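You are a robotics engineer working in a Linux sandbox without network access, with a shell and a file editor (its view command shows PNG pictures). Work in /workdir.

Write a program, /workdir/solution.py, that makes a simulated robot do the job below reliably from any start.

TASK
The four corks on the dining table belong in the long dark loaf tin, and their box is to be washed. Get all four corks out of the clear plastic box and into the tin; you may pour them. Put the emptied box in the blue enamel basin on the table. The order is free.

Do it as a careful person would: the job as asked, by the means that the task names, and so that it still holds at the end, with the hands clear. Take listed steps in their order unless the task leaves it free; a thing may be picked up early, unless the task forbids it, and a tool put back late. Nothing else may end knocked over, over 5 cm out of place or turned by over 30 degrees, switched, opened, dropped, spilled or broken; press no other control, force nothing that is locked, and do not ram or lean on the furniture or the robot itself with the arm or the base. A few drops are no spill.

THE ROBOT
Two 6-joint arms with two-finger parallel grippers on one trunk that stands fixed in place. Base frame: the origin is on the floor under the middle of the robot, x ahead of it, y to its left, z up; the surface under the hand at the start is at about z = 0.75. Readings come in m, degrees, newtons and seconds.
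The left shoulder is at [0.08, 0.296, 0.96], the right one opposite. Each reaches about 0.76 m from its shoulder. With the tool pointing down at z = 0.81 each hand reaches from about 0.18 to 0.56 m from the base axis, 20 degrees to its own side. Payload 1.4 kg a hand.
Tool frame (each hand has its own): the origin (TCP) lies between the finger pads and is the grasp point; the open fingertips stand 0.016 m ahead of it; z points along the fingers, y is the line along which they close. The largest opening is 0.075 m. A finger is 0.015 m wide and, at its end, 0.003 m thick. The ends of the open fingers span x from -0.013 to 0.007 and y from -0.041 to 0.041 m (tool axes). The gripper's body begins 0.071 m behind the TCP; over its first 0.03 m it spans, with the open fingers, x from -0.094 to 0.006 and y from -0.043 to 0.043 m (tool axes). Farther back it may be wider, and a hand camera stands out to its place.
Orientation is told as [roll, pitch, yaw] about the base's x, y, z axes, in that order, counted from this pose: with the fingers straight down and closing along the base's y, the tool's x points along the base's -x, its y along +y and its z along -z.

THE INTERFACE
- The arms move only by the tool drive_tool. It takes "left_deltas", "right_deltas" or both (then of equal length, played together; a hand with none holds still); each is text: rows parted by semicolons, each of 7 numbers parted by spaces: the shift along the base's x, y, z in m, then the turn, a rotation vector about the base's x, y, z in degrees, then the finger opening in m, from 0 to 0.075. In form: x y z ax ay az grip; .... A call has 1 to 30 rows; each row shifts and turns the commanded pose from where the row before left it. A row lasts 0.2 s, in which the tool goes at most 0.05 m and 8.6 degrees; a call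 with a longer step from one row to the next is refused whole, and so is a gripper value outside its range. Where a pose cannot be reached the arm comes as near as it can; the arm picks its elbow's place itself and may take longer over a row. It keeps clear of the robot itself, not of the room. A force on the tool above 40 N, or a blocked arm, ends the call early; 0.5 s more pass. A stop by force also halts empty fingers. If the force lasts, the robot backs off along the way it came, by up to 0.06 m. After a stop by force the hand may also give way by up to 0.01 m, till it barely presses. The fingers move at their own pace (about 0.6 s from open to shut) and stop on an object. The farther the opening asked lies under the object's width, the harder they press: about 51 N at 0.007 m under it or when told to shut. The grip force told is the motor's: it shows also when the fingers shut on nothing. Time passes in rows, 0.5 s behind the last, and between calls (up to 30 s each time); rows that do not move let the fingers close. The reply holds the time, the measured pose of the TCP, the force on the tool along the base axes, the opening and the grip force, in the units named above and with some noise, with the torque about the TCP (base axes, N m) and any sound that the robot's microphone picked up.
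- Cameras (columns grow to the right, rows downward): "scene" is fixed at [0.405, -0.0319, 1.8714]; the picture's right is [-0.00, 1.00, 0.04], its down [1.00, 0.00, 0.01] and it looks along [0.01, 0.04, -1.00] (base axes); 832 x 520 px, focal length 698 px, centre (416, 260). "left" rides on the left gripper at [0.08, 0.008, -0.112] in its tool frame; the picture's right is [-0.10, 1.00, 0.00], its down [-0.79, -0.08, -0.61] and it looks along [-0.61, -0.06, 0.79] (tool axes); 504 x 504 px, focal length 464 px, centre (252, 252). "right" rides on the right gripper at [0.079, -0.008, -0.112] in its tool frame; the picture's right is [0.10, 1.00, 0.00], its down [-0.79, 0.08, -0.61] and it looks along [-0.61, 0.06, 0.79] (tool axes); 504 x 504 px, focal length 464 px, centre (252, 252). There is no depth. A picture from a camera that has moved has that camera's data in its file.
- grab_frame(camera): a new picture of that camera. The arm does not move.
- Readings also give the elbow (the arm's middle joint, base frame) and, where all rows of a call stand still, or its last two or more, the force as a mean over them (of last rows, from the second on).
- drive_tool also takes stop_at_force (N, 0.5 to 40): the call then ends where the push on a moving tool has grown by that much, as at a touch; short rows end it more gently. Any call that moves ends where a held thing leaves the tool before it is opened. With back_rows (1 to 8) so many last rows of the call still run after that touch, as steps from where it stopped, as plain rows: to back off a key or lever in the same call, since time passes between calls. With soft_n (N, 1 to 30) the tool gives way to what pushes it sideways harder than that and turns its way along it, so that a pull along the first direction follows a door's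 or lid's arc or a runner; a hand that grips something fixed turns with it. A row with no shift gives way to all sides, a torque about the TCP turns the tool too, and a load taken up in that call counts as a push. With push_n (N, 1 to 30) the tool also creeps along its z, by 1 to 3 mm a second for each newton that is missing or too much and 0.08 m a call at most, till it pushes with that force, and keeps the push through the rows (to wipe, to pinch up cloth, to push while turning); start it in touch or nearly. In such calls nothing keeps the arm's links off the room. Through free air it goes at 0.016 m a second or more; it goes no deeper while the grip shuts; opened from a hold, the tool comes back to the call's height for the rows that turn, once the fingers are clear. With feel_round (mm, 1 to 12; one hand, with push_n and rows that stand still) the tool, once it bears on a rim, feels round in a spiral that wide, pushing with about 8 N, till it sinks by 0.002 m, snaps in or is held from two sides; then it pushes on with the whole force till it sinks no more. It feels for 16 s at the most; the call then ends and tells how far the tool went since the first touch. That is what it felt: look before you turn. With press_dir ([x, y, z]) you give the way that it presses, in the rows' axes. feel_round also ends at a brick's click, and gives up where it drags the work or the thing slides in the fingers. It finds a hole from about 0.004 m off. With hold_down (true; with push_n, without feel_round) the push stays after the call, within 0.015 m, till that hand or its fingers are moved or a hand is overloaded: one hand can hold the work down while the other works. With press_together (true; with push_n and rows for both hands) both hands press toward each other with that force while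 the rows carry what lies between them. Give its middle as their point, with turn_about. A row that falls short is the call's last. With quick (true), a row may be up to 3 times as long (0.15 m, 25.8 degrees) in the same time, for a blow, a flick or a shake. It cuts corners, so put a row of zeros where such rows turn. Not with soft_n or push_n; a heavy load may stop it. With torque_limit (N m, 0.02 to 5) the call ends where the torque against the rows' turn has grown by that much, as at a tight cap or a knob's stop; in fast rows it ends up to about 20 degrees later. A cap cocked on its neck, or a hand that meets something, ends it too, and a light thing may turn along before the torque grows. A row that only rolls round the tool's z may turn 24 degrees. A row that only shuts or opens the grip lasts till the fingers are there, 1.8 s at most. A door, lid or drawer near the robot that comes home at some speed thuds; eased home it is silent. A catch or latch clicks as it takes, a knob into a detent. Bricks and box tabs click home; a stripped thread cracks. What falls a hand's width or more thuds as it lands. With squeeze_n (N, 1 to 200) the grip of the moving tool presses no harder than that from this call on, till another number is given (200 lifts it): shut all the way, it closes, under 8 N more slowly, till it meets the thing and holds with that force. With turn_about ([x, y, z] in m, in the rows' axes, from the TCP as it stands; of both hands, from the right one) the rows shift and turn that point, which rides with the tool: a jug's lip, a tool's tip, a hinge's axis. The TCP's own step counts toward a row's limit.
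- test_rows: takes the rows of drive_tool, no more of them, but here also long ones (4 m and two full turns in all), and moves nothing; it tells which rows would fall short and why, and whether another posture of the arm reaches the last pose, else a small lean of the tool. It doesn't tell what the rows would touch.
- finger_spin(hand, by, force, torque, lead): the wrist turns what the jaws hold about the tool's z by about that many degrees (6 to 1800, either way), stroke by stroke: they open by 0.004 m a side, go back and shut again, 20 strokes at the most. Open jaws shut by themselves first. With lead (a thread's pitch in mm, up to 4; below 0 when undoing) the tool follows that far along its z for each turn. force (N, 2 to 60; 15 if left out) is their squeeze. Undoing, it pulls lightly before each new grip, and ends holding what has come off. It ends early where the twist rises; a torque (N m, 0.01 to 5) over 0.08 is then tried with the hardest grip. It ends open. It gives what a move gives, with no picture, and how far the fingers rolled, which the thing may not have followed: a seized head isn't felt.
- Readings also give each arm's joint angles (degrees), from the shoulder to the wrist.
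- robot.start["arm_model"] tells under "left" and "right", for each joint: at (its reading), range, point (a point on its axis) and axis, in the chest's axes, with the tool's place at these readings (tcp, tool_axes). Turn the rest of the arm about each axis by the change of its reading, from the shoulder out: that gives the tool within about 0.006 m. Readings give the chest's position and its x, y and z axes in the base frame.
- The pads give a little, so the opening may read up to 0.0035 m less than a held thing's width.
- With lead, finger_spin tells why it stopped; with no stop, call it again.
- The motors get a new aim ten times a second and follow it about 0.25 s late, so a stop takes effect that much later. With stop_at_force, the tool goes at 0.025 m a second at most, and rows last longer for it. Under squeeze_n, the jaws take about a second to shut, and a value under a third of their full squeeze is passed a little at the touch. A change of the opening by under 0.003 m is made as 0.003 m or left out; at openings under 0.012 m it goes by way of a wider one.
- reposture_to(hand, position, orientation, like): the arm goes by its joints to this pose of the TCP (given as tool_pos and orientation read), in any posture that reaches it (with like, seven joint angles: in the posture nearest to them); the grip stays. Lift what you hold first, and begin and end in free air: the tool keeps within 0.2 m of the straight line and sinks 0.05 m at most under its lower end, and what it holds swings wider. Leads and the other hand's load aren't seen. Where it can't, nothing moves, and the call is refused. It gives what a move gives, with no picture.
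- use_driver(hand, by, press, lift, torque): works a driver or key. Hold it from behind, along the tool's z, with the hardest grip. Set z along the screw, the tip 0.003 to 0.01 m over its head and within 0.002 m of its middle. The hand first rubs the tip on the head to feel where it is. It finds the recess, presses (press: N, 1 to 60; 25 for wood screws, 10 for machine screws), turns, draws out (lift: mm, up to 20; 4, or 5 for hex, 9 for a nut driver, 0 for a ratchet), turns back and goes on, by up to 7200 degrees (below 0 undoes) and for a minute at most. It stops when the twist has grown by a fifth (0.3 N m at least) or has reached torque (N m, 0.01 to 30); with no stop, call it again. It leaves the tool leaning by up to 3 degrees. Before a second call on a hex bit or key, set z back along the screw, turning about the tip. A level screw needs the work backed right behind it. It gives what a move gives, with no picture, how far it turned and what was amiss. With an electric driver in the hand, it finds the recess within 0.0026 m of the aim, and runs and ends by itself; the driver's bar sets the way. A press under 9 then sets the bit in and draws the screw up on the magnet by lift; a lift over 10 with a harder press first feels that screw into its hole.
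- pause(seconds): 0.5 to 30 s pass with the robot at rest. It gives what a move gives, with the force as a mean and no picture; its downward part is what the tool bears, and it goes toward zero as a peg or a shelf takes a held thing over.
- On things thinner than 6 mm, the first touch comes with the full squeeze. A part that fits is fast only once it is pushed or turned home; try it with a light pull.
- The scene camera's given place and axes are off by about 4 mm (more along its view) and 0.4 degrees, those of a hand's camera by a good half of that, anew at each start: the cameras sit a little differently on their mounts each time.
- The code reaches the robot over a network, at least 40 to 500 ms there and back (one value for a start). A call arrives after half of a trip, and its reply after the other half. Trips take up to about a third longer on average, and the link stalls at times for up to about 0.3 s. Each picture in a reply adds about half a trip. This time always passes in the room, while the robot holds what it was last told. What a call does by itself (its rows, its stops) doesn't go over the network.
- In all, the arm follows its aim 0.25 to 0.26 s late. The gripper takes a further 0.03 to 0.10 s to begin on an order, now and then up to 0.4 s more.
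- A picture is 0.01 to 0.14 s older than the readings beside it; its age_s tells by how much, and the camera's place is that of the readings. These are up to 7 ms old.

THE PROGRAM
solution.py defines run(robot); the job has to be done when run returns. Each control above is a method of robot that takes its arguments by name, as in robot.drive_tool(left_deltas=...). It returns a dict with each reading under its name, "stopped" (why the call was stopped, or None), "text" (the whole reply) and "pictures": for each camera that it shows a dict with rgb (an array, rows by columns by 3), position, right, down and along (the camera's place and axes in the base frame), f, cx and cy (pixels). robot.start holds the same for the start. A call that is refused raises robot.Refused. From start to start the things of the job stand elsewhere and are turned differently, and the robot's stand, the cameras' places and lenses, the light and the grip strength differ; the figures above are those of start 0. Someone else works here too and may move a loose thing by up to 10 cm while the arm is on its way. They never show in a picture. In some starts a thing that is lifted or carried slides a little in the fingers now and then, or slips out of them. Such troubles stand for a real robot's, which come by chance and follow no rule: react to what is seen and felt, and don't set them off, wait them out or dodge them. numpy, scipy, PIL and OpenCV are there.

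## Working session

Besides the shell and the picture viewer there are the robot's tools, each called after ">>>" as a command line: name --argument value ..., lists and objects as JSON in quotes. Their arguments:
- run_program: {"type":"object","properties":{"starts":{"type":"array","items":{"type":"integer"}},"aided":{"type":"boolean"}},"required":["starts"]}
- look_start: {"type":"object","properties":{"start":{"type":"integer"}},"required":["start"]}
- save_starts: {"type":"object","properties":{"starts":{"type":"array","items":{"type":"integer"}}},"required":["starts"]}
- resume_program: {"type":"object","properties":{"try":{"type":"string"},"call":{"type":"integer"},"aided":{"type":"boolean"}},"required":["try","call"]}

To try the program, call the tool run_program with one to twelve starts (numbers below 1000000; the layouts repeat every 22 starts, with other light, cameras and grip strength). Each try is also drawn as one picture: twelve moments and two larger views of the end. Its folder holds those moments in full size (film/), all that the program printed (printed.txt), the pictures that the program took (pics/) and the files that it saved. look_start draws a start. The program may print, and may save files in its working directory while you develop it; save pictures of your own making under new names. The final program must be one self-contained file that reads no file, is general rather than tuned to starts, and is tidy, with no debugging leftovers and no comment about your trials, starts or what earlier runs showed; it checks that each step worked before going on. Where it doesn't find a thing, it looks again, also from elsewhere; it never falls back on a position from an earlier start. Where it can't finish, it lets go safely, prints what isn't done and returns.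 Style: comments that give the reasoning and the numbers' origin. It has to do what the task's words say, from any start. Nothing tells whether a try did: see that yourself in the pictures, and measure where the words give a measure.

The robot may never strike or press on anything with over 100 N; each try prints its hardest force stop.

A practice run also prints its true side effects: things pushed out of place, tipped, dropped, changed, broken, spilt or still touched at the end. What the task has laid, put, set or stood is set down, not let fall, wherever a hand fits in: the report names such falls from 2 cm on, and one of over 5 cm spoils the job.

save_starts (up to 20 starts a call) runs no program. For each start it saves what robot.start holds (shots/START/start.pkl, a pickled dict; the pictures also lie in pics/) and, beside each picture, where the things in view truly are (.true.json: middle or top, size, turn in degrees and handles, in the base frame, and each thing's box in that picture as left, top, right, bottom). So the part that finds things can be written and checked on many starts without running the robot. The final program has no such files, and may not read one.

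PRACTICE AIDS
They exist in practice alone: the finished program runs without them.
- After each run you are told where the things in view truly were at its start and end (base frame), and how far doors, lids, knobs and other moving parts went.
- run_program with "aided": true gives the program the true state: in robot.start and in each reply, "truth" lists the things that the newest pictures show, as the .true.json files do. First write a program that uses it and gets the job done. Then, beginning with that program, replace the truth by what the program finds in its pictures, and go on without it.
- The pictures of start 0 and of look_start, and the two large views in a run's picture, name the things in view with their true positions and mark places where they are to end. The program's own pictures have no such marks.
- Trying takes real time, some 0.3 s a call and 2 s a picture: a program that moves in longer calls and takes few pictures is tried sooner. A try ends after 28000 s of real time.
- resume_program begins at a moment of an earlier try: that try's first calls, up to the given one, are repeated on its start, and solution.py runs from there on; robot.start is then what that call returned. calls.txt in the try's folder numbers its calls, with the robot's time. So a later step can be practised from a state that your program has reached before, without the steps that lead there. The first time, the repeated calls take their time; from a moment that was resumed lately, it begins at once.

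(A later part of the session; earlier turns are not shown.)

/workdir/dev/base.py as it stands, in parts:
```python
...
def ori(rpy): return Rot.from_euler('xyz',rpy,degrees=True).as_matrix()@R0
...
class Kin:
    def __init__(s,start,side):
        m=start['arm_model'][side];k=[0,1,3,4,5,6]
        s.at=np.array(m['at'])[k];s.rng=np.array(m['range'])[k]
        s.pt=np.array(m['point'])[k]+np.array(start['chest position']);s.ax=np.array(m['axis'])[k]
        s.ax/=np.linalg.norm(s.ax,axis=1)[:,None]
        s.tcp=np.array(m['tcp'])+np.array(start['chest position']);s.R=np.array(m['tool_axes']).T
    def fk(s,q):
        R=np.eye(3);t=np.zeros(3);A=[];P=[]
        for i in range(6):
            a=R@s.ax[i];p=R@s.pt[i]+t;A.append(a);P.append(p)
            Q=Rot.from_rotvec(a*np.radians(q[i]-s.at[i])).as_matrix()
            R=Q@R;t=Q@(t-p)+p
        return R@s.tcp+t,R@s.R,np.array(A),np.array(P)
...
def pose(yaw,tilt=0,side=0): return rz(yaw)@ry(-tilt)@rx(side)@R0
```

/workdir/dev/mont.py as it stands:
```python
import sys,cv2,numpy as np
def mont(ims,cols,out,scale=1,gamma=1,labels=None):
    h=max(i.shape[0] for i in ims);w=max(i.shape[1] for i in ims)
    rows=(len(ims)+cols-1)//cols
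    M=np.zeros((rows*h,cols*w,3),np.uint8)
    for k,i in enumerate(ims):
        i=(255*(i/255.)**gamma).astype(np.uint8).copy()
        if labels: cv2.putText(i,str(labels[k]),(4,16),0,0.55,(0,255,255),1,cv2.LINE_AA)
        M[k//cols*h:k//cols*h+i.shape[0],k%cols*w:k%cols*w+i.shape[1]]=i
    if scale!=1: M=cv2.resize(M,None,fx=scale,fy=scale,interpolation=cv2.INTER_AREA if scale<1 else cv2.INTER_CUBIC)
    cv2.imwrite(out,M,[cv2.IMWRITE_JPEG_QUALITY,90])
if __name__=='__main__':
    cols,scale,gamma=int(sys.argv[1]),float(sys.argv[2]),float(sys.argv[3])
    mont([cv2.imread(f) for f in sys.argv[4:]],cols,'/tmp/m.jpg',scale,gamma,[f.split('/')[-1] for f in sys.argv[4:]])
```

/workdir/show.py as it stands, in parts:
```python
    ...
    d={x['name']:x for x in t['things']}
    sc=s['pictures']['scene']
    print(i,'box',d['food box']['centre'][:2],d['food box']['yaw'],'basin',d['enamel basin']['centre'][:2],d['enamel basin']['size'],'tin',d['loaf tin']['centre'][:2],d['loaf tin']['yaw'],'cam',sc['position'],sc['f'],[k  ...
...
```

>>> run_program --starts '[0]' --aided true

```text
start 0: the program ran to its end; ended at 44 s after 34 calls; force stops 0; side effects: none; picture: runs/004_start0/film.png
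truly, at the start (base frame, m): cork middle [0.5, 0.06, 0.768], turned 90.0 degrees; loaf tin middle [0.476, -0.185, 0.785], turned 49.0 degrees; cork middle [0.5, 0.12, 0.768], turned 90.0 degrees; cork middle [0.44, 0.06, 0.768], turned 90.0 degrees; cork middle [0.44, 0.12, 0.768], turned 90.0 degrees; food box middle [0.47, 0.09, 0.785], turned 90.0 degrees; enamel basin middle [0.49, 0.35, 0.786], turned 90.0 degrees
truly, at the end (base frame, m): cork middle [0.5, 0.06, 0.768], turned 90.0 degrees; loaf tin middle [0.476, -0.185, 0.785], turned 49.0 degrees; cork middle [0.5, 0.12, 0.768], turned 90.0 degrees; cork middle [0.44, 0.06, 0.768], turned 90.0 degrees; cork middle [0.44, 0.12, 0.768], turned 90.0 degrees; food box middle [0.47, 0.09, 0.785], turned 90.0 degrees; enamel basin middle [0.49, 0.35, 0.786], turned 90.0 degrees; napkin middle [0.41, -0.5, 0.752], its own corners [[0.486, -0.577, 0.751], [0.487, -0.57, 0.752], [0.482, -0.572, 0.753], [0.48, -0.573, 0.754]], 26% lying open; tumbler middle [0.81, 0.08, 0.808], turned 90.0 degrees; pepper shaker middle [0.65, -0.16, 0.792], turned 90.0 degrees; fork middle [0.55, -0.48, 0.752], turned 90.0 degrees; salt shaker middle [0.65, -0.22, 0.792], turned 90.0 degrees
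left t 3.8 cmd [0.33 0.16 0.97] err [0.9 1.  1. ] [ 0.5 -0.2  0.3] F [-1.7, 0.2, 0.1] w 0.075 0.0 [7.6, -2.0, 0.0, 115.4, 56.6, 39.3, -77.4] None []
right t 5.6 cmd [ 0.33 -0.04  0.88] err [ 0.4 -0.4  4.6] [ 0.4 -0.7  0. ] F [0.6, -0.9, 1.7] w 0.075 0.0 [39.6, 31.7, 0.0, 85.5, 61.9, 90.1, 39.6] None []
right t 7.2 cmd [ 0.33 -0.04  0.88] err [ 0.3 -0.3  4.5] [ 0.5 -0.7  0. ] F [-1.3, -1.1, 1.2] w 0.045 0.1 [39.6, 31.8, 0.0, 85.5, 61.9, 90.1, 39.6] None []
right t 11.2 cmd [ 0.33 -0.04  0.88] err [ 0.4 -0.7 -3.3] [-0.5  0.4 -0.8] F [4.2, 4.3, 0.4] w 0.045 0.1 [48.2, 33.4, 0.0, 85.0, 62.2, 90.0, -41.0] None []
right t 13.1 cmd [ 0.33 -0.04  0.88] err [ 0.4 -0.7 -3.4] [-0.5  0.4 -0.8] F [2.2, 4.1, 0.0] w 0.075 0.1 [48.2, 33.4, 0.0, 85.1, 62.2, 90.0, -41.0] None []
right t 15.3 cmd [ 0.33 -0.04  0.88] err [ 0.3 -0.8 -3.5] [-0.5  0.4 -0.8] F [4.0, 3.8, 0.5] w 0.0 35.5 [48.3, 33.4, 0.0, 85.1, 62.1, 90.1, -41.0] None []
right t 18.2 cmd [ 0.33 -0.04  0.88] err [ 0.6 -1.4 -2.9] [-0.4  0.2 -0.8] F [2.5, 2.3, -0.6] w 0.0446 0.1 [50.4, 26.7, 0.0, 95.2, 58.6, 90.0, -83.8] None []
left t 22.1 cmd [0.3  0.45 1.  ] err [ 1.7 -1.4  0.1] [-0.1 -0.2 -0.6] F [-3.0, -2.9, -2.1] w 0.075 0.1 [-30.2, 2.9, 0.0, 96.1, 72.3, 84.7, -30.4] None []
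right t 25.9 cmd [0.4  0.03 0.88] err [-0.7  1.9  0.6] [ 0.3 -0.   0.2] F [-3.1, -2.9, -0.3] w 0.0746 0.1 [44.4, 58.9, 0.0, 38.7, 77.3, 89.7, -0.8] None []
right t 28.0 cmd [0.47 0.09 0.86] err [-0.4  0.7  7.5] [ 0.6 -0.4 -0.3] F [-3.3, -2.5, 0.7] w 0.0746 0.0 [43.6, 60.5, 0.0, 40.3, 53.6, 89.4, -1.0] None []
right t 29.7 cmd [0.44 0.06 0.84] err [2.8 4.1 6.5] [ 0.9 -0.9 -0.2] F [-0.5, 0.0, 1.1] w 0.0746 0.0 [43.5, 61.0, 0.0, 42.5, 60.2, 89.7, -1.2] None []
right t 32.4 cmd [0.47 0.03 0.85] err [-2.6  0.9 -5.9] [-0.3  0.8  0.7] F [-1.0, -1.4, -1.1] w 0.0746 0.1 [40.0, 58.2, 0.0, 48.3, 58.6, 102.2, 37.7] None []
right t 35.4 cmd [ 0.46 -0.18  0.87] err [ 2.6  0.6 -2.9] [-0.4  0.2 -0.3] F [4.9, 2.0, -0.7] w 0.0746 0.0 [17.8, 36.6, 0.0, 80.9, 54.1, 85.2, -30.6] None []
right t 38.0 cmd [ 0.3  -0.3   0.95] err [2.6 2.1 0. ] [ 0.3 -0.6  0.8] F [2.6, 0.8, 0.9] w 0.0746 0.1 [0.4, -6.3, 0.0, 116.5, 59.2, 89.7, -0.3] None []
left t 40.8 cmd [0.47 0.35 0.87] err [-2.7  0.7  3.1] [-0.4  0.1 -0.3] F [-6.1, -1.0, 0.7] w 0.075 0.0 [-7.0, 34.1, 0.0, 83.6, 52.5, 88.4, -7.1] None []
left t 43.5 cmd [0.47  0.155 0.86 ] err [ 0.6 -0.2  3.1] [-0.5 -0.4 -0.4] F [-5.0, 2.9, -0.9] w 0.075 0.1 [18.7, 39.7, 0.0, 76.7, 53.5, 92.8, 18.2] None []
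```

```bash
cd /workdir; cat > dev/fin.py <<'E'
import pickle,sys,cv2,numpy as np
sys.path.insert(0,'dev')
from base import *
from mont import mont
L=pickle.load(open('runs/004_start0/log.pkl','rb'))
def proj(pic,P):
    d=P-pic['position'];z=d@pic['along']
    return np.stack([pic['cx']+pic['f']*(d@pic['right'])/z,pic['cy']+pic['f']*(d@pic['down'])/z],-1)
ims=[]
for k,plane,off in[(0,'y',0.025),(2,'x',-0.0),(4,'x',0),(6,'x',0)]:
    o=L[k];pic=o['pictures']['left'];o=o['read']
    p=np.array(o['right_tool_pos']);R=ori(o['right_orientation'])
    a,b=np.meshgrid(np.arange(-0.12,0.12,0.0003),np.arange(-0.15,0.04,0.0003))
    T=np.stack([a,0*a+off,b],-1) if plane=='y' else np.stack([0*a+off,a,b],-1)
    uv=proj(pic,T@R.T+p).astype(np.float32)
    im=cv2.remap(pic['rgb'][...,::-1],uv[...,0],uv[...,1],cv2.INTER_CUBIC)
    im=(255*(im/255.)**0.6).astype(np.uint8)
    for v in np.arange(-0.12,0.12,0.02):
        x=int((v+0.12)/0.0003);cv2.line(im,(x,0),(x,999),(0,255,0),1);cv2.putText(im,'%.0f'%(v*1000),(x+2,12),0,0.4,(0,0,255))
    for v in np.arange(-0.14,0.04,0.02):
        x=int((v+0.15)/0.0003);cv2.line(im,(0,x),(999,x),(0,255,0),1);cv2.putText(im,'%.0f'%(v*1000),(2,x-2),0,0.4,(0,0,255))
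    ims.append(im)
mont(ims,2,'/tmp/m2.jpg')
mont([list(o['pictures'].values())[0]['rgb'][...,::-1] for o in L[10:15]+L[16:]+[L[3],L[7]]],3,'/tmp/m.jpg')
E
python3 dev/fin.py
```

```text
(no output)
```

View /tmp/m2.jpg

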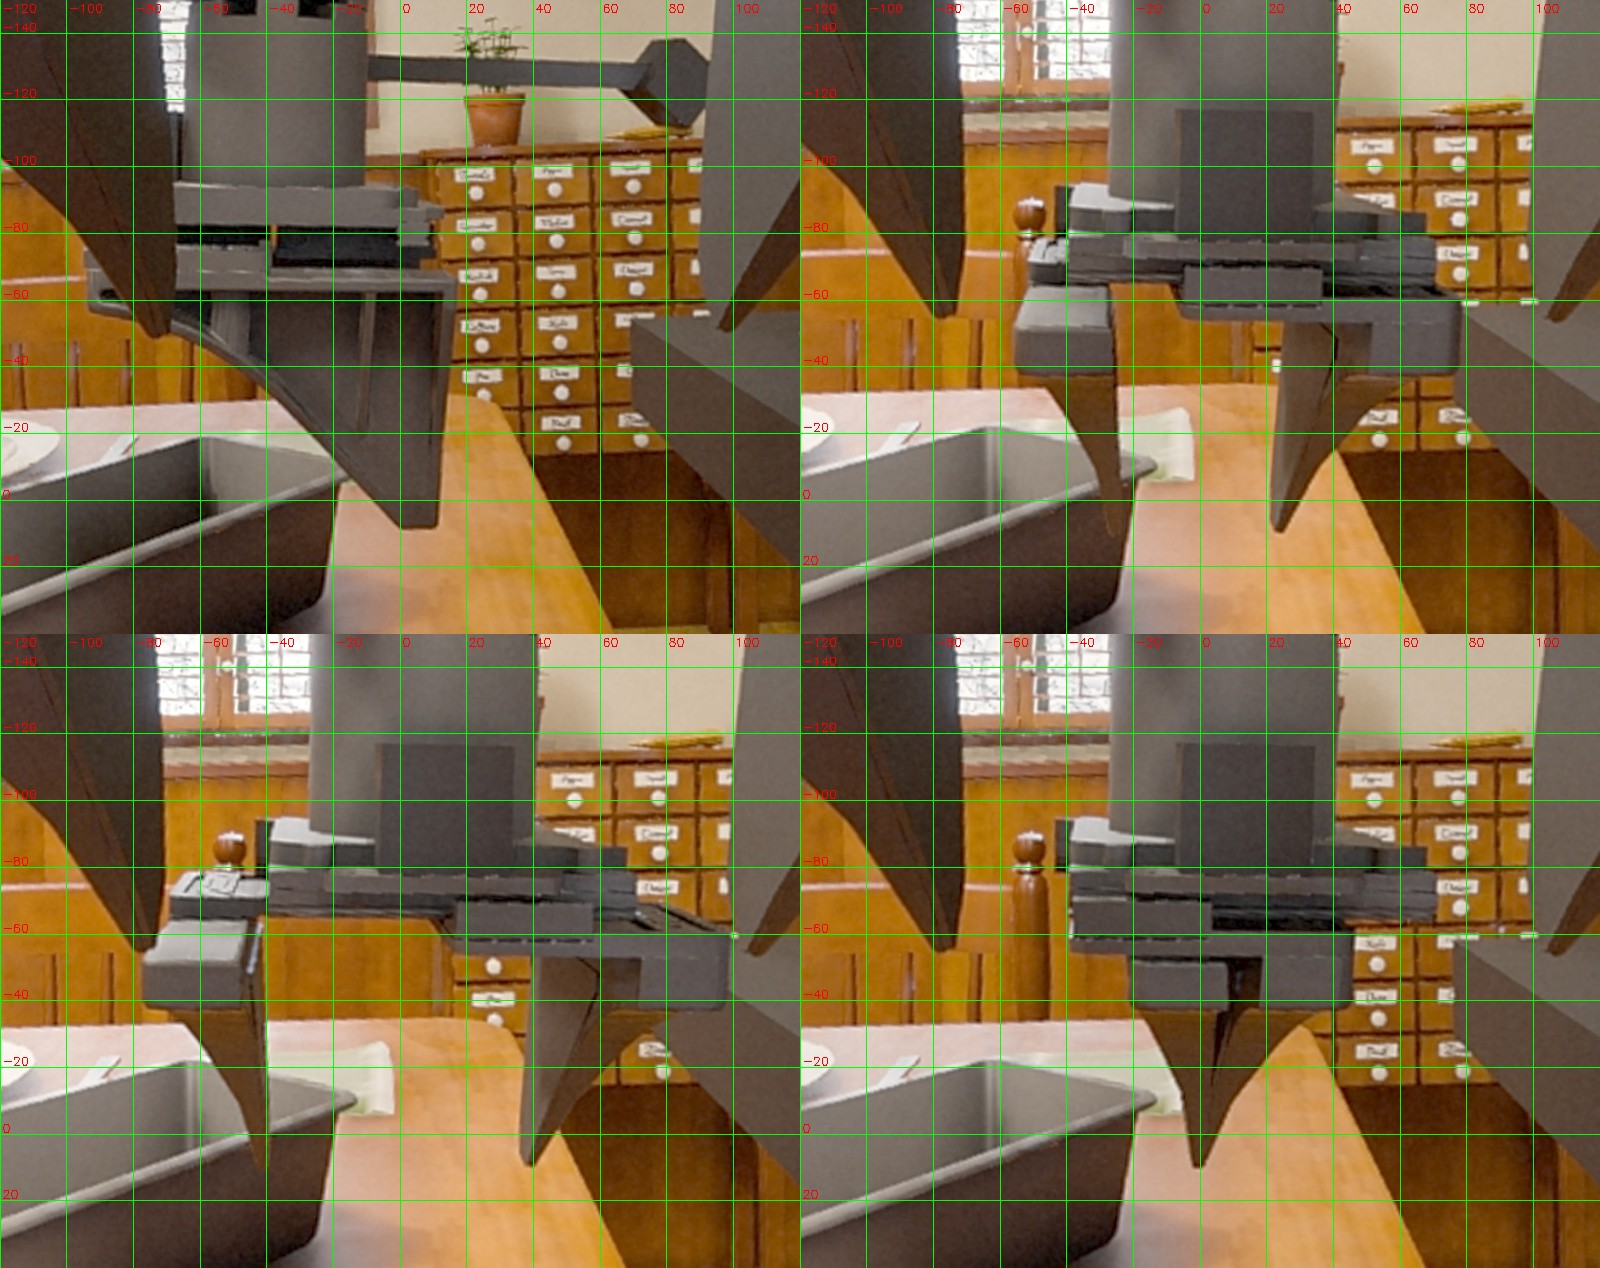

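View /tmp/m.jpg

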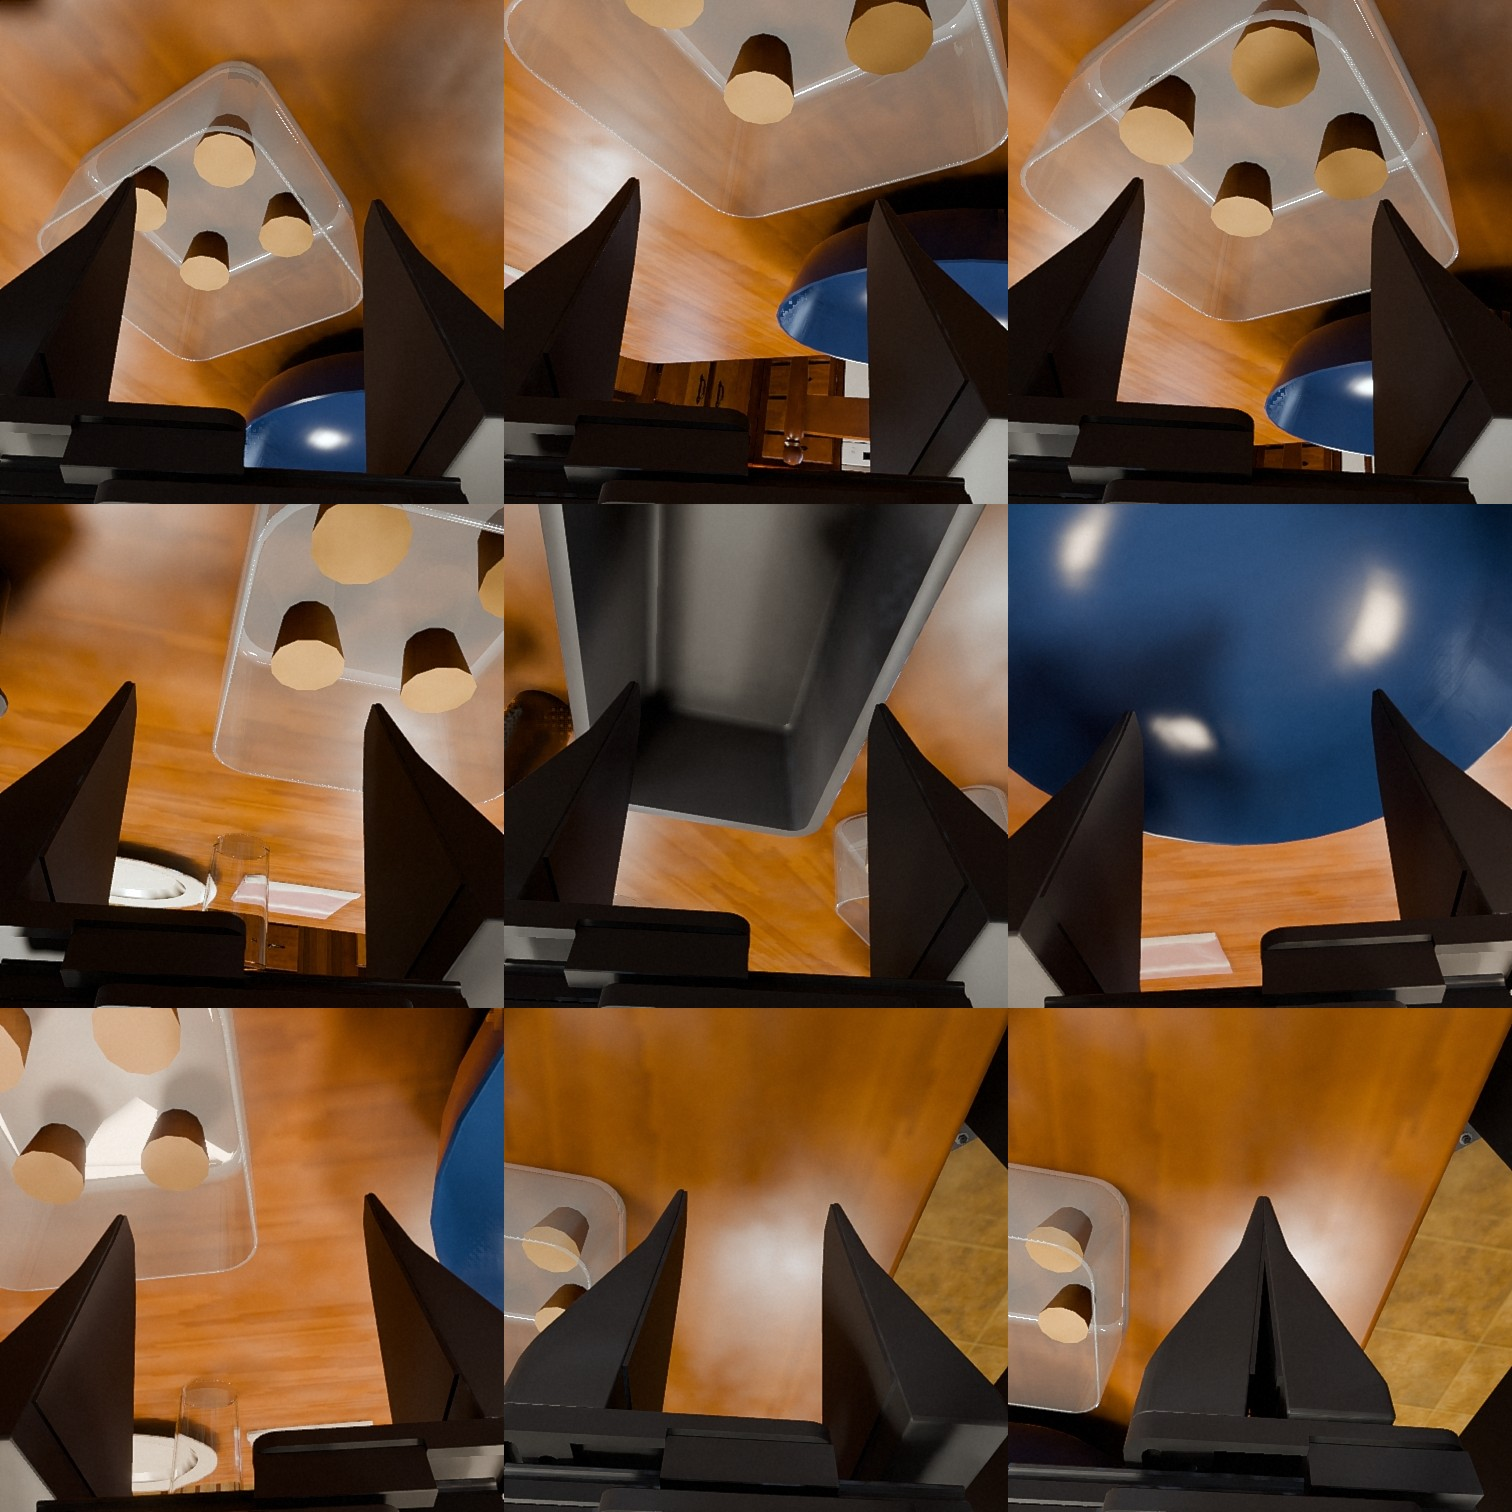

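```bash
cd /workdir; cat >> dev/base.py <<'E'
def unit(v): return v/np.linalg.norm(v,axis=-1,keepdims=True)
class Geo:
    """closed form IK"""
    def __init__(s,start,side):
        m=start['arm_model'][side];k=[0,1,3,4,5,6];c=np.array(start['chest position'])
        s.at=np.array(m['at'])[k];s.rng=np.array(m['range'])[k]
        P=np.array(m['point'])[k]+c;A=unit(np.array(m['axis'])[k]);tcp=np.array(m['tcp'])+c;T=np.array(m['tool_axes']).T
        W=P[4]+A[4]*((P[5]-P[4])@A[4])
        s.base=P[0][:2];s.sr=np.linalg.norm(P[1][:2]-P[0][:2]);s.sz=P[1][2]
        s.l1,s.l2,s.l3=[np.linalg.norm(b-a) for a,b in((P[1],P[2]),(P[2],P[3]),(P[3],W))]
        s.w=T.T@(W-tcp)
        s.off=np.zeros(6);s.sg=np.ones(6)
        raw=s.raw(tcp,T)[0]
        h=np.array([-np.sin(np.radians(raw[0])),np.cos(np.radians(raw[0])),0]);f=np.cross(h,[0,0,1])
        s.sg=np.sign([A[0][2],A[1]@h,A[2]@h,A[3]@h,A[4]@f,-A[5]@T[:,2]])
        s.off=s.at-s.sg*raw
    def raw(s,p,R):
        W=p+R@s.w;d=W[...,:2]-s.base;az=np.arctan2(d[...,1],d[...,0]);r=np.hypot(d[...,0],d[...,1])
        c,sn=np.cos(az),np.sin(az);o=0*c
        f=np.stack([c,sn,o],-1);h=np.stack([-sn,c,o],-1);z=R[...,2]
        side=np.arcsin(np.clip((z*h).sum(-1),-1,1))
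        pitch=np.arctan2(-z[...,2],(z*f).sum(-1))   # below the horizontal
        pitch=np.where(pitch<-np.pi/2,pitch+2*np.pi,pitch)
        e=np.cos(pitch)[...,None]*f-np.sin(pitch)[...,None]*np.array([0,0,1.])
        n=np.cross(e,h)   # j5 axis
        roll=np.arctan2((R[...,1]*-n).sum(-1),(R[...,0]*-n).sum(-1))
        a=r-s.l3*np.cos(pitch)-s.sr;b=W[...,2]+s.l3*np.sin(pitch)-s.sz;D=np.hypot(a,b)
        bend=np.arccos(np.clip((D*D-s.l1**2-s.l2**2)/(2*s.l1*s.l2),-1,1))
        up=np.arctan2(b,a)+np.arctan2(s.l2*np.sin(bend),s.l1+s.l2*np.cos(bend))
        q=np.degrees(np.stack([az,-up,bend,pitch+up-bend,side,roll],-1))
        return q,W,W-s.l3*e,n,s.l1+s.l2-D
    def ik(s,p,R):
        q,W,J4,n,slack=s.raw(p,R);q=s.sg*q+s.off
        return q,np.minimum(q-s.rng[:,0],s.rng[:,1]-q),W,J4,n,slack
E
cat > dev/t.py <<'E'
import sys;sys.path.insert(0,'dev')
from base import *
np.set_printoptions(suppress=True,precision=3,linewidth=150)
s=pickle.load(open('shots/0/start.pkl','rb'))
for side in('left','right'):
    K=Kin(s,side);G=Geo(s,side);print(vars(G))
    rng=np.random.default_rng(0)
    for i in range(4):
        q=K.at+rng.uniform(-40,40,6);q[3]-=50
        p,R,_,_=K.fk(q);print(q,G.ik(p,R)[0]-q)
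E
python3 dev/t.py
```

```text
{'at': array([12.73,  8.91, 87.55, 83.44, 90.39, 12.74]), 'rng': array([[-148.,  173.],
       [ -88.,  118.],
       [   2.,  175.],
       [ -88.,   88.],
       [   2.,  178.],
       [-118.,  118.]]), 'base': array([0.06, 0.3 ]), 'sr': np.float64(0.019990247622278225), 'sz': np.float64(0.96), 'l1': np.float64(0.2639879732109021), 'l2': np.float64(0.25221706920825165), 'l3': np.float64(0.0740673487972996), 'w': array([-0.044, -0.   , -0.166]), 'off': array([ -0.003,  89.987,  13.789, -13.78 ,  90.004,  -0.004]), 'sg': array([-1.,  1.,  1.,  1.,  1.,  1.])}
[ 23.687  -9.507  50.828  -5.238 115.452  45.76 ] [ 0.005 -0.01  -0.005  0.012  0.007 -0.014]
[ 21.261  27.27   91.04   68.246 115.658 -27.041] [-0.003 -0.012  0.012  0.001  0.    -0.002]
[ 41.322 -28.403 105.922   7.492 119.444  16.057] [ 0.005 -0.008  0.001  0.007  0.012 -0.006]
[ -3.293   2.725  49.816   3.383 104.04   24.515] [ 0.002 -0.007 -0.006  0.012  0.007 -0.01 ]
{'at': array([45.16, 19.95, 73.71, 86.17, 89.94, 45.  ]), 'rng': array([[-148.,  173.],
       [ -88.,  118.],
       [   2.,  175.],
       [ -88.,   88.],
       [   2.,  178.],
       [-118.,  118.]]), 'base': array([ 0.06, -0.3 ]), 'sr': np.float64(0.02001124683771603), 'sz': np.float64(0.96), 'l1': np.float64(0.2640429889241523), 'l2': np.float64(0.25223968759891846), 'l3': np.float64(0.07401474822852742), 'w': array([-0.044, -0.   , -0.166]), 'off': array([ -0.003,  90.01 ,  13.74 , -13.753,  90.   ,  -0.003]), 'sg': array([ 1.,  1.,  1.,  1., -1., -1.])}
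[ 56.117   1.533  36.988  -2.508 115.002  78.02 ] [ 0.001  0.004  0.005 -0.01   0.002 -0.003]
[ 53.691  38.31   77.2    70.976 115.208   5.219] [-0.     0.001  0.001 -0.001  0.     0.   ]
[ 73.752 -17.363  92.082  10.222 118.994  48.317] [ 0.001  0.005 -0.    -0.005  0.002 -0.001]
[ 29.137  13.765  35.976   6.113 103.59   56.775] [ 0.     0.001  0.011 -0.012  0.001 -0.002]
```

```bash
cd /workdir; cat > dev/t.py <<'E'
import sys;sys.path.insert(0,'dev')
from base import *
np.set_printoptions(suppress=True,precision=3,linewidth=200)
s=pickle.load(open('shots/0/start.pkl','rb'))
G=Geo(s,'right')
HAND=np.array([[x,y,z] for x in(-.094,.012) for y in(-.06,.06) for z in(-.06,-.1)]+[[.095,y,z] for y in(-.025,.025) for z in (-.11,-.14)])
def table(side,t,gx,dl,r,thmax=135,lipz=0.84):
    th=np.arange(0,thmax+1,7.5);ps=np.arange(-180,180,5.)
    d=np.array([np.cos(np.radians(dl)),side*np.sin(np.radians(dl)),0])
    lip=d*0.064/np.abs(d).max()*(0.92 if dl%90 else 1)
    Rt=Rot.from_rotvec(np.radians(th)[:,None]*np.cross([0,0,1],d)).as_matrix()
    Rz=Rot.from_euler('z',ps[:,None],degrees=True).as_matrix()
    Rb=Rz[None]@Rt[:,None]
    L=np.zeros((len(th),1,3));L[...,0]=0.06+r;L[...,1]=-0.3;L[:,0,2]=lipz+0.07*np.clip(np.cos(np.radians(th)),0,1)
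    p=L+Rb@(np.array([gx,-side*0.064,-0.015])-lip);R=Rb@pose(0,t)
    q,m,W,J4,n,slack=G.ik(p,R)
    low=np.min([W[...,2]-0.04,J4[...,2]-0.04,(W-0.07*n)[...,2]-0.03,(p[...,None,:]+HAND@R.swapaxes(-1,-2))[...,2].min(-1)],0)
    mm=m.min(-1)
    back=np.minimum(W[...,0],J4[...,0])
    return th,ps,q,mm,low,back
def best(*a,**k):
    th,ps,q,mm,low,back=table(*a,**k)
    sc=np.minimum(np.minimum(mm,25),np.minimum((low-0.81)*500,(back-0.2)*500))
    V=sc[0];bp=[]
    for i in range(1,len(th)):
        dq=np.abs(q[i][:,None]-q[i-1][None]).max(-1)
        c=np.where(dq<22,V[None]-1e-3*dq,-99);j=c.argmax(1);bp.append(j);V=np.minimum(c.max(1),sc[i]+10)+1e-3*sc[i]; V=np.minimum(V,sc[i]+1e-3)
    j=V.argmax();path=[j]
    for b in bp[::-1]: path.append(b[path[-1]])
    path=path[::-1]
    return V.max(),ps[path[0]],ps[path[-1]],q[-1,j].round(0),low[-1,j].round(3)
if __name__=='__main__':
  for thmax in(120,135):
    for side in (1,-1):
      for t in (15,25,35):
        for dl in(90,45,0):
          print(thmax,side,t,dl,[ '%.0f(%d,%d)'%best(side,t,-0.02,dl,r,thmax)[:3] for r in(0.22,0.29,0.35,0.41,0.47,0.55)],best(side,t,-0.02,dl,0.38,thmax)[3:])
E
python3 dev/t.py
```

```text
120 1 15 90 ['-29(-40,135)', '-50(-95,140)', '-67(-80,150)', '-66(25,45)', '-51(5,45)', '-33(-20,40)'] (array([-32.,  74.,  93., 163.,  34.,  27.]), np.float64(0.769))
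120 1 15 45 ['-21(5,-160)', '-34(-85,-170)', '-50(-65,-160)', '-48(20,100)', '-36(20,110)', '-25(20,125)'] (array([  33.,   60.,  139., -144.,  147., -171.]), np.float64(0.799))
120 1 15 0 ['-20(30,-85)', '-28(-65,-105)', '-44(-75,-100)', '-60(-70,-95)', '-62(-60,175)', '-62(-50,175)'] (array([-30.,  79.,  84., 140.,  29., -29.]), np.float64(0.755))
120 1 25 90 ['-26(-100,125)', '-46(-90,125)', '-63(-80,140)', '-62(20,35)', '-47(15,35)', '-29(0,30)'] (array([-32.,  73.,  94., 159.,  33.,  26.]), np.float64(0.773))
120 1 25 45 ['-18(30,-165)', '-24(-80,-180)', '-40(-70,-170)', '-35(45,100)', '-28(25,115)', '-19(20,140)'] (array([  33.,   50.,  150., -129.,  144., -157.]), np.float64(0.809))
120 1 25 0 ['-8(50,-100)', '-11(-70,-115)', '-27(-60,-110)', '-42(-60,-100)', '-62(-60,-175)', '-62(35,-170)'] (array([-32.,  68.,  97., 122.,  18., -16.]), np.float64(0.801))
120 1 35 90 ['-24(-90,120)', '-42(-85,115)', '-58(-75,130)', '-58(5,25)', '-43(5,25)', '-25(5,15)'] (array([-33.,  71.,  95., 154.,  32.,  26.]), np.float64(0.781))
120 1 35 45 ['-18(45,-165)', '-12(-75,170)', '-27(-70,-180)', '-26(40,105)', '-22(40,140)', '-22(25,140)'] (array([  34.,   37.,  154., -107.,  145., -147.]), np.float64(0.827))
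120 1 35 0 ['3(55,125)', '6(40,125)', '8(-50,-115)', '5(-60,-115)', '3(-60,-110)', '-4(-55,-110)'] (array([-33.,  46., 115.,  76.,   9.,  33.]), np.float64(0.832))
120 -1 15 90 ['-29(40,-135)', '-50(95,-140)', '-67(80,-150)', '-66(-25,-45)', '-51(-5,-45)', '-33(20,-40)'] (array([ 32.,  74.,  93., 163., 146., -27.]), np.float64(0.768))
120 -1 15 45 ['-21(-5,160)', '-34(85,170)', '-50(65,160)', '-48(-20,-100)', '-36(-20,-110)', '-25(-20,-125)'] (array([ -33.,   60.,  139., -145.,   33.,  171.]), np.float64(0.799))
120 -1 15 0 ['-20(-30,85)', '-28(65,105)', '-44(70,100)', '-60(65,95)', '-62(-65,160)', '-62(-55,160)'] (array([ 30.,  79.,  84., 140., 151.,  29.]), np.float64(0.755))
120 -1 25 90 ['-26(100,-125)', '-46(85,-125)', '-63(80,-140)', '-62(-20,-35)', '-47(-15,-35)', '-29(0,-30)'] (array([ 32.,  73.,  94., 159., 147., -26.]), np.float64(0.773))
120 -1 25 45 ['-18(-30,165)', '-24(80,-180)', '-40(70,170)', '-35(-45,-100)', '-28(-25,-115)', '-19(-20,-140)'] (array([ -33.,   50.,  150., -129.,   36.,  157.]), np.float64(0.809))
120 -1 25 0 ['-8(-50,100)', '-11(70,115)', '-27(60,110)', '-42(60,100)', '-62(60,175)', '-62(-35,170)'] (array([ 32.,  68.,  97., 122., 162.,  16.]), np.float64(0.801))
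120 -1 35 90 ['-24(90,-120)', '-42(85,-115)', '-58(75,-130)', '-58(-5,-25)', '-43(-5,-25)', '-25(-5,-15)'] (array([ 33.,  71.,  95., 154., 148., -26.]), np.float64(0.78))
120 -1 35 45 ['-18(-45,165)', '-12(75,-170)', '-27(70,-180)', '-26(-40,-105)', '-22(-40,-140)', '-22(-25,-140)'] (array([ -34.,   37.,  154., -107.,   35.,  147.]), np.float64(0.827))
120 -1 35 0 ['3(-55,-125)', '6(-40,-125)', '8(50,115)', '5(60,115)', '3(60,110)', '-4(55,110)'] (array([ 33.,  46., 115.,  76., 171., -33.]), np.float64(0.832))
135 1 15 90 ['-44(-40,155)', '-51(-95,130)', '-68(-80,135)', '-77(25,20)', '-62(5,15)', '-46(-20,40)'] (array([-32.,  82., 106., 164.,  44.,  -3.]), np.float64(0.706))
135 1 15 45 ['-34(5,-150)', '-41(-85,-170)', '-58(-65,-165)', '-71(20,100)', '-56(20,100)', '-42(20,115)'] (array([-34.,  79., 103., 154.,  37., -24.]), np.float64(0.722))
135 1 15 0 ['-49(30,-40)', '-52(-65,-70)', '-60(-75,-90)', '-63(-70,150)', '-62(-60,165)', '-62(-50,165)'] (array([-29.,  90.,  80., 155.,  38., -49.]), np.float64(0.688))
135 1 25 90 ['-41(-100,150)', '-48(-90,125)', '-64(-80,130)', '-74(20,15)', '-58(15,15)', '-43(0,30)'] (array([-33.,  82., 100., 159.,  42.,   1.]), np.float64(0.711))
135 1 25 45 ['-23(30,-165)', '-31(-80,-180)', '-50(-70,-170)', '-63(45,95)', '-49(25,100)', '-37(20,115)'] (array([-36.,  75., 103., 146.,  32., -15.]), np.float64(0.748))
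135 1 25 0 ['-33(50,-70)', '-37(-70,-90)', '-49(-60,-100)', '-66(-60,-100)', '-62(-60,175)', '-62(35,-150)'] (array([-32.,  84.,  86., 145.,  29., -41.]), np.float64(0.72))
135 1 35 90 ['-36(-90,135)', '-42(-85,120)', '-59(-75,120)', '-69(5,5)', '-54(5,10)', '-38(5,20)'] (array([-33.,  81.,  96., 155.,  41.,   7.]), np.float64(0.722))
135 1 35 45 ['-21(45,-165)', '-20(-75,170)', '-40(-70,-180)', '-52(40,90)', '-42(40,100)', '-31(25,120)'] (array([-38.,  69., 103., 136.,  28.,  -3.]), np.float64(0.782))
135 1 35 0 ['-14(55,-95)', '-20(35,-110)', '-34(-50,-105)', '-51(-60,-100)', '-62(60,-160)', '-62(-55,175)'] (array([-34.,  75.,  93., 131.,  22., -26.]), np.float64(0.763))
135 -1 15 90 ['-44(40,-155)', '-51(95,-130)', '-68(80,-135)', '-77(-25,-20)', '-62(-5,-15)', '-46(20,-40)'] (array([ 32.,  82., 106., 164., 136.,   3.]), np.float64(0.706))
135 -1 15 45 ['-34(-5,150)', '-41(85,170)', '-58(65,165)', '-71(-20,-100)', '-56(-20,-100)', '-42(-20,-115)'] (array([ 34.,  79., 103., 154., 143.,  24.]), np.float64(0.722))
135 -1 15 0 ['-49(-30,40)', '-52(65,70)', '-60(70,90)', '-63(65,-150)', '-62(60,-165)', '-62(-55,145)'] (array([ 29.,  90.,  80., 155., 142.,  49.]), np.float64(0.688))
135 -1 25 90 ['-41(100,-150)', '-48(85,-130)', '-64(80,-130)', '-74(-20,-15)', '-58(-15,-15)', '-43(0,-30)'] (array([ 33.,  82., 100., 159., 138.,  -1.]), np.float64(0.711))
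135 -1 25 45 ['-23(-30,165)', '-31(80,-180)', '-50(70,170)', '-63(-45,-95)', '-49(-25,-100)', '-37(-20,-115)'] (array([ 36.,  75., 103., 146., 148.,  15.]), np.float64(0.748))
135 -1 25 0 ['-33(-50,70)', '-37(70,90)', '-49(60,100)', '-66(60,100)', '-62(60,-175)', '-62(-35,150)'] (array([ 32.,  84.,  86., 145., 151.,  41.]), np.float64(0.72))
135 -1 35 90 ['-36(90,-135)', '-42(85,-120)', '-59(75,-120)', '-69(-5,-5)', '-54(-5,-10)', '-38(-5,-20)'] (array([ 33.,  81.,  96., 155., 139.,  -7.]), np.float64(0.722))
135 -1 35 45 ['-21(-45,165)', '-20(75,-170)', '-40(70,-180)', '-52(-40,-90)', '-42(-40,-100)', '-31(-25,-120)'] (array([ 38.,  69., 103., 136., 152.,   3.]), np.float64(0.782))
135 -1 35 0 ['-14(-55,95)', '-20(-35,110)', '-35(50,105)', '-51(60,100)', '-62(-60,160)', '-62(55,-175)'] (array([ 34.,  75.,  93., 131., 158.,  26.]), np.float64(0.763))
```

```bash
cd /workdir; cat > dev/t2.py <<'E'
from t import *
for thmax in(120,135):
  for lipz in(0.84,0.87):
      for t in (35,45,55):
        for dl in(45,22,0,-20):
          print(thmax,lipz,t,dl,[ '%.0f(%d,%d)'%best(1,t,0.0,dl,r,thmax,lipz)[:3] for r in(0.22,0.29,0.35,0.41,0.47,0.55)],best(1,t,0.0,dl,0.38,thmax,lipz)[3:])
for thmax in(120,135):
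  for lipz in(0.87,):
      for t in (-20,0):
        for dl in(135,180):
          print(thmax,lipz,t,dl,[ '%.0f(%d,%d)'%best(1,t,0.03,dl,r,thmax,lipz)[:3] for r in(0.22,0.29,0.35,0.41,0.47,0.55)],best(1,t,0.03,dl,0.38,thmax,lipz)[3:])
E
python3 dev/t2.py | sed 's/np.float64//'
```

```text
120 0.84 35 45 ['-14(40,-160)', '-10(-80,175)', '-23(-70,-180)', '-26(40,110)', '-22(40,140)', '-22(25,140)'] (array([  31.,   41.,  158., -114.,  132., -145.]), (0.815))
120 0.84 35 22 ['3(45,100)', '3(25,90)', '4(-65,-150)', '2(40,85)', '1(35,80)', '1(35,75)'] (array([-30.,  44., 120.,  73.,   5.,  51.]), (0.818))
120 0.84 35 0 ['2(55,120)', '2(30,-115)', '2(-60,-120)', '2(-60,-115)', '2(-60,-115)', '-1(-60,-110)'] (array([-30.,  33., 138.,   5.,   5.,  94.]), (0.815))
120 0.84 35 -20 ['-16(60,-80)', '-16(-65,-100)', '-16(-35,-90)', '-16(-45,-85)', '-16(-35,-80)', '-16(-50,-80)'] (array([-29.,  41., 142., -35.,   4., 105.]), (0.779))
120 0.84 45 45 ['5(45,60)', '5(30,65)', '5(15,55)', '6(15,50)', '5(20,45)', '4(25,40)'] (array([  32.,   35.,  122.,  -38.,  171., -113.]), (0.847))
120 0.84 45 22 ['10(50,90)', '10(35,90)', '10(25,75)', '10(35,75)', '10(30,75)', '6(45,75)'] (array([ 28.,  56.,  77.,  69., 167., -48.]), (0.83))
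120 0.84 45 0 ['9(55,110)', '9(40,-110)', '9(-60,-125)', '9(-60,-120)', '9(-60,-115)', '-1(-55,-105)'] (array([-30.,  27., 137.,  17.,  15.,  89.]), (0.828))
120 0.84 45 -20 ['-9(60,-70)', '-9(45,-95)', '-9(-50,-100)', '-9(-45,-95)', '-9(-50,-90)', '-9(-50,-90)'] (array([-27.,  35., 157., -65.,  22., 127.]), (0.791))
120 0.84 55 45 ['3(45,50)', '13(35,60)', '15(20,55)', '15(10,50)', '15(15,45)', '16(25,45)'] (array([  32.,   27.,  124.,  -19.,  161., -101.]), (0.863))
120 0.84 55 22 ['17(50,75)', '17(40,75)', '17(25,75)', '17(30,75)', '17(45,75)', '7(45,85)'] (array([ 28.,  45.,  88.,  50., 158., -66.]), (0.844))
120 0.84 55 0 ['9(55,115)', '17(45,-105)', '17(-60,-125)', '17(-55,-120)', '17(-50,-115)', '-1(-55,-105)'] (array([-30.,  20., 136.,  23.,  25.,  91.]), (0.843))
120 0.84 55 -20 ['-2(55,-65)', '-2(50,-90)', '-2(-55,-100)', '-2(-45,-95)', '-2(-45,-95)', '-2(-45,-90)'] (array([-26.,  21., 157., -41.,  31., 118.]), (0.805))
120 0.87 35 45 ['-19(40,-165)', '-15(-80,170)', '-28(-70,-180)', '-26(40,110)', '-22(25,140)', '-22(25,140)'] (array([  32.,   30.,  156., -101.,  138., -146.]), (0.845))
120 0.87 35 22 ['3(45,100)', '3(25,90)', '2(-55,-150)', '2(40,85)', '-2(35,80)', '0(30,75)'] (array([-30.,  38., 121.,  79.,   5.,  51.]), (0.848))
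120 0.87 35 0 ['4(55,130)', '6(-70,-115)', '8(-50,-115)', '4(-55,-115)', '5(-60,-110)', '-9(40,110)'] (array([-31.,  41., 118.,  70.,   8.,  41.]), (0.845))
120 0.87 35 -20 ['-1(60,-70)', '-1(-65,-95)', '-1(-35,-90)', '-1(-45,-85)', '-1(-40,-80)', '-1(-45,-80)'] (array([-29.,  33., 143., -28.,   4., 105.]), (0.809))
120 0.87 45 45 ['-0(45,60)', '5(30,65)', '5(15,55)', '6(20,50)', '5(25,45)', '4(35,40)'] (array([  32.,   30.,  121.,  -32.,  171., -113.]), (0.877))
120 0.87 45 22 ['15(50,90)', '13(35,80)', '11(30,95)', '11(40,85)', '5(30,80)', '3(40,80)'] (array([  31.,   32.,  114.,    4.,  166., -101.]), (0.86))
120 0.87 45 0 ['15(55,120)', '16(40,115)', '18(-55,-110)', '15(-55,-110)', '10(-50,-110)', '-10(45,115)'] (array([-32.,  35., 116.,  67.,  19.,  51.]), (0.858))
120 0.87 45 -20 ['6(60,145)', '6(45,-85)', '6(-50,-95)', '6(-45,-90)', '6(-50,-85)', '6(-50,-85)'] (array([-30.,  24., 141.,  -4.,  14.,  92.]), (0.821))
120 0.87 55 45 ['3(45,50)', '13(35,60)', '15(20,55)', '15(10,50)', '15(15,45)', '16(30,45)'] (array([  32.,   22.,  122.,  -13.,  161., -101.]), (0.893))
120 0.87 55 22 ['17(50,80)', '21(40,75)', '21(30,90)', '21(40,85)', '14(35,80)', '5(45,85)'] (array([ 30.,  32., 105.,  27., 157., -87.]), (0.874))
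120 0.87 55 0 ['9(55,120)', '17(45,115)', '19(-60,-115)', '17(-50,-110)', '11(-50,-110)', '-9(45,115)'] (array([-31.,  26., 118.,  58.,  27.,  65.]), (0.873))
120 0.87 55 -20 ['8(55,155)', '13(50,-75)', '13(-55,-90)', '13(-45,-90)', '13(-45,-85)', '13(-45,-85)'] (array([-30.,  16., 142.,   2.,  24.,  92.]), (0.835))
135 0.84 35 45 ['-17(40,-165)', '-19(-80,175)', '-38(-70,-175)', '-50(40,95)', '-40(40,105)', '-31(25,125)'] (array([-36.,  71., 100., 134.,  31.,   1.]), (0.775))
135 0.84 35 22 ['-16(45,-125)', '-20(-70,-135)', '-34(-65,-140)', '-50(-65,-135)', '-45(35,160)', '-43(35,170)'] (array([-33.,  75.,  94., 130.,  26., -10.]), (0.762))
135 0.84 35 0 ['-21(55,-80)', '-24(30,-95)', '-35(-60,-105)', '-51(-60,-100)', '-62(60,-160)', '-62(-60,175)'] (array([-32.,  79.,  86., 131.,  24., -23.]), (0.752))
135 0.84 35 -20 ['-31(60,-30)', '-34(35,-50)', '-42(-35,-70)', '-48(-50,170)', '-48(-50,165)', '-49(-50,165)'] (array([-30.,  86.,  73., 138.,  26., -39.]), (0.731))
135 0.84 45 45 ['-16(45,-165)', '-12(-75,175)', '-26(-65,175)', '-39(30,95)', '-33(35,110)', '-26(25,145)'] (array([-37.,  62., 107., 122.,  24.,  11.]), (0.813))
135 0.84 45 22 ['-6(50,-130)', '-4(-70,-150)', '-14(-60,-150)', '-28(-55,-145)', '-44(-60,-140)', '-46(45,165)'] (array([-34.,  62., 110., 109.,  11.,   5.]), (0.802))
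135 0.84 45 0 ['-4(55,-95)', '-4(40,-120)', '-4(-60,-120)', '-18(-60,-115)', '-33(-60,-110)', '-62(-55,-115)'] (array([-32.,  61., 112.,  97.,   2.,  -0.]), (0.802))
135 0.84 45 -20 ['-20(60,-75)', '-20(45,-90)', '-20(25,-80)', '-33(-30,-75)', '-47(-50,-155)', '-47(-50,-155)'] (array([-32.,  72.,  91., 114.,  13., -21.]), (0.771))
135 0.84 55 45 ['-11(45,60)', '-2(35,55)', '-15(20,45)', '-2(10,40)', '-28(15,40)', '-31(30,45)'] (array([  33.,   49.,  116.,  -68.,  178., -143.]), (0.805))
135 0.84 55 22 ['2(50,85)', '2(40,-145)', '2(-60,-160)', '2(30,75)', '2(45,75)', '2(45,70)'] (array([ 30.,  63.,  71.,  81., 171., -39.]), (0.815))
135 0.84 55 0 ['2(55,115)', '2(45,-115)', '2(-60,-125)', '2(-55,-120)', '2(-50,-120)', '-1(-55,-110)'] (array([-32.,  29., 146., -10.,  10., 105.]), (0.814))
135 0.84 55 -20 ['-14(55,-70)', '-14(50,-95)', '-14(-55,-95)', '-14(-45,-85)', '-14(-45,-85)', '-14(-45,-80)'] (array([-32.,  37., 145., -31.,   9., 105.]), (0.783))
135 0.87 35 45 ['-20(40,-165)', '-22(-80,170)', '-41(-70,-175)', '-47(40,95)', '-38(25,110)', '-28(25,130)'] (array([-36.,  65., 103., 137.,  31.,   1.]), (0.805))
135 0.87 35 22 ['-13(45,-130)', '-20(-70,-150)', '-36(-55,-140)', '-51(40,145)', '-43(35,170)', '-43(30,175)'] (array([-33.,  69.,  97., 132.,  26., -10.]), (0.792))
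135 0.87 35 0 ['-10(55,-100)', '-20(-70,-115)', '-37(-50,-105)', '-52(-55,-100)', '-62(50,-160)', '-62(-55,175)'] (array([-32.,  73.,  90., 132.,  24., -23.]), (0.782))
135 0.87 35 -20 ['-18(60,-60)', '-27(-65,-75)', '-43(-35,-70)', '-45(-50,-170)', '-45(-50,-160)', '-45(-45,-165)'] (array([  29.,   69.,  137., -139.,  148.,  147.]), (0.74))
135 0.87 45 45 ['-21(45,-170)', '-17(-75,170)', '-30(-65,175)', '-37(30,100)', '-31(35,120)', '-26(35,150)'] (array([-37.,  56., 110., 125.,  24.,  11.]), (0.843))
135 0.87 45 22 ['-10(50,-130)', '-7(-70,-150)', '-18(-60,-150)', '-31(-55,-145)', '-46(30,165)', '-46(40,165)'] (array([-34.,  56., 113., 112.,  11.,   5.]), (0.832))
135 0.87 45 0 ['-7(55,-95)', '-3(40,-115)', '-8(-55,-120)', '-21(-55,-115)', '-36(-50,-110)', '-62(-55,-115)'] (array([-32.,  55., 115., 100.,   2.,  -0.]), (0.832))
135 0.87 45 -20 ['-5(60,-70)', '-5(45,-90)', '-21(-50,-80)', '-35(-30,-75)', '-47(-50,-155)', '-47(-50,-155)'] (array([-32.,  67.,  95., 116.,  13., -21.]), (0.801))
135 0.87 55 45 ['-15(45,65)', '-2(35,55)', '-18(20,45)', '-2(10,40)', '-28(15,40)', '-31(30,45)'] (array([  33.,   43.,  117.,  -63.,  178., -143.]), (0.835))
135 0.87 55 22 ['8(50,90)', '8(40,85)', '7(30,90)', '7(40,85)', '7(35,80)', '5(45,75)'] (array([ 33.,  39., 107.,  15., 172., -93.]), (0.845))
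135 0.87 55 0 ['7(55,125)', '12(45,120)', '14(-60,-115)', '10(-50,-115)', '10(-50,-110)', '-9(45,115)'] (array([-34.,  38., 119.,  65.,  14.,  47.]), (0.844))
135 0.87 55 -20 ['1(55,155)', '1(50,-85)', '1(-55,-90)', '1(-45,-85)', '1(-45,-85)', '1(-45,-80)'] (array([-32.,  28., 146., -23.,   9., 105.]), (0.813))
120 0.87 -20 135 ['-44(-70,100)', '-58(125,-5)', '-71(125,-15)', '-86(125,-20)', '-11(135,60)', '-2(140,70)'] (array([ 34.,  56.,  88., 167., 156., 178.]), (0.884))
120 0.87 -20 180 ['-62(115,-130)', '-66(-100,-10)', '-87(120,-125)', '-88(-90,-170)', '-6(-115,25)', '-9(130,35)'] (array([  28.,   84.,   26.,  172.,  127., -172.]), (0.841))
120 0.87 0 135 ['-48(-95,90)', '-66(-80,105)', '-81(-90,115)', '-96(-105,120)', '-46(140,40)', '-99(40,40)'] (array([-34.,  63.,  91., 177.,  35.,  79.]), (0.846))
120 0.87 0 180 ['-62(-75,60)', '-93(-95,110)', '-99(-100,-75)', '-59(-110,25)', '-45(-110,25)', '-27(25,50)'] (array([ -32.,   55.,  143., -155.,   43.,   38.]), (0.807))
135 0.87 -20 135 ['-45(-70,105)', '-65(125,-20)', '-82(125,-30)', '-99(115,85)', '-54(135,80)', '-36(140,80)'] (array([ 34.,  77.,  59., 178., 135., 179.]), (0.837))
135 0.87 -20 180 ['-62(115,-105)', '-79(130,-115)', '-87(120,-115)', '-91(-90,-100)', '-44(-115,25)', '-26(130,30)'] (array([  32.,   83.,   49.,  171.,  128., -158.]), (0.802))
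135 0.87 0 135 ['-48(-95,95)', '-66(-80,95)', '-82(-90,105)', '-97(-105,105)', '-74(140,5)', '-99(40,-15)'] (array([-38.,  68., 110., 175.,  46.,  56.]), (0.778))
135 0.87 0 180 ['-62(-75,25)', '-93(-95,90)', '-99(-100,-55)', '-74(-110,55)', '-56(-110,60)', '-36(25,50)'] (array([ 33.,  73., 122., 163., 135., -94.]), (0.747))
```

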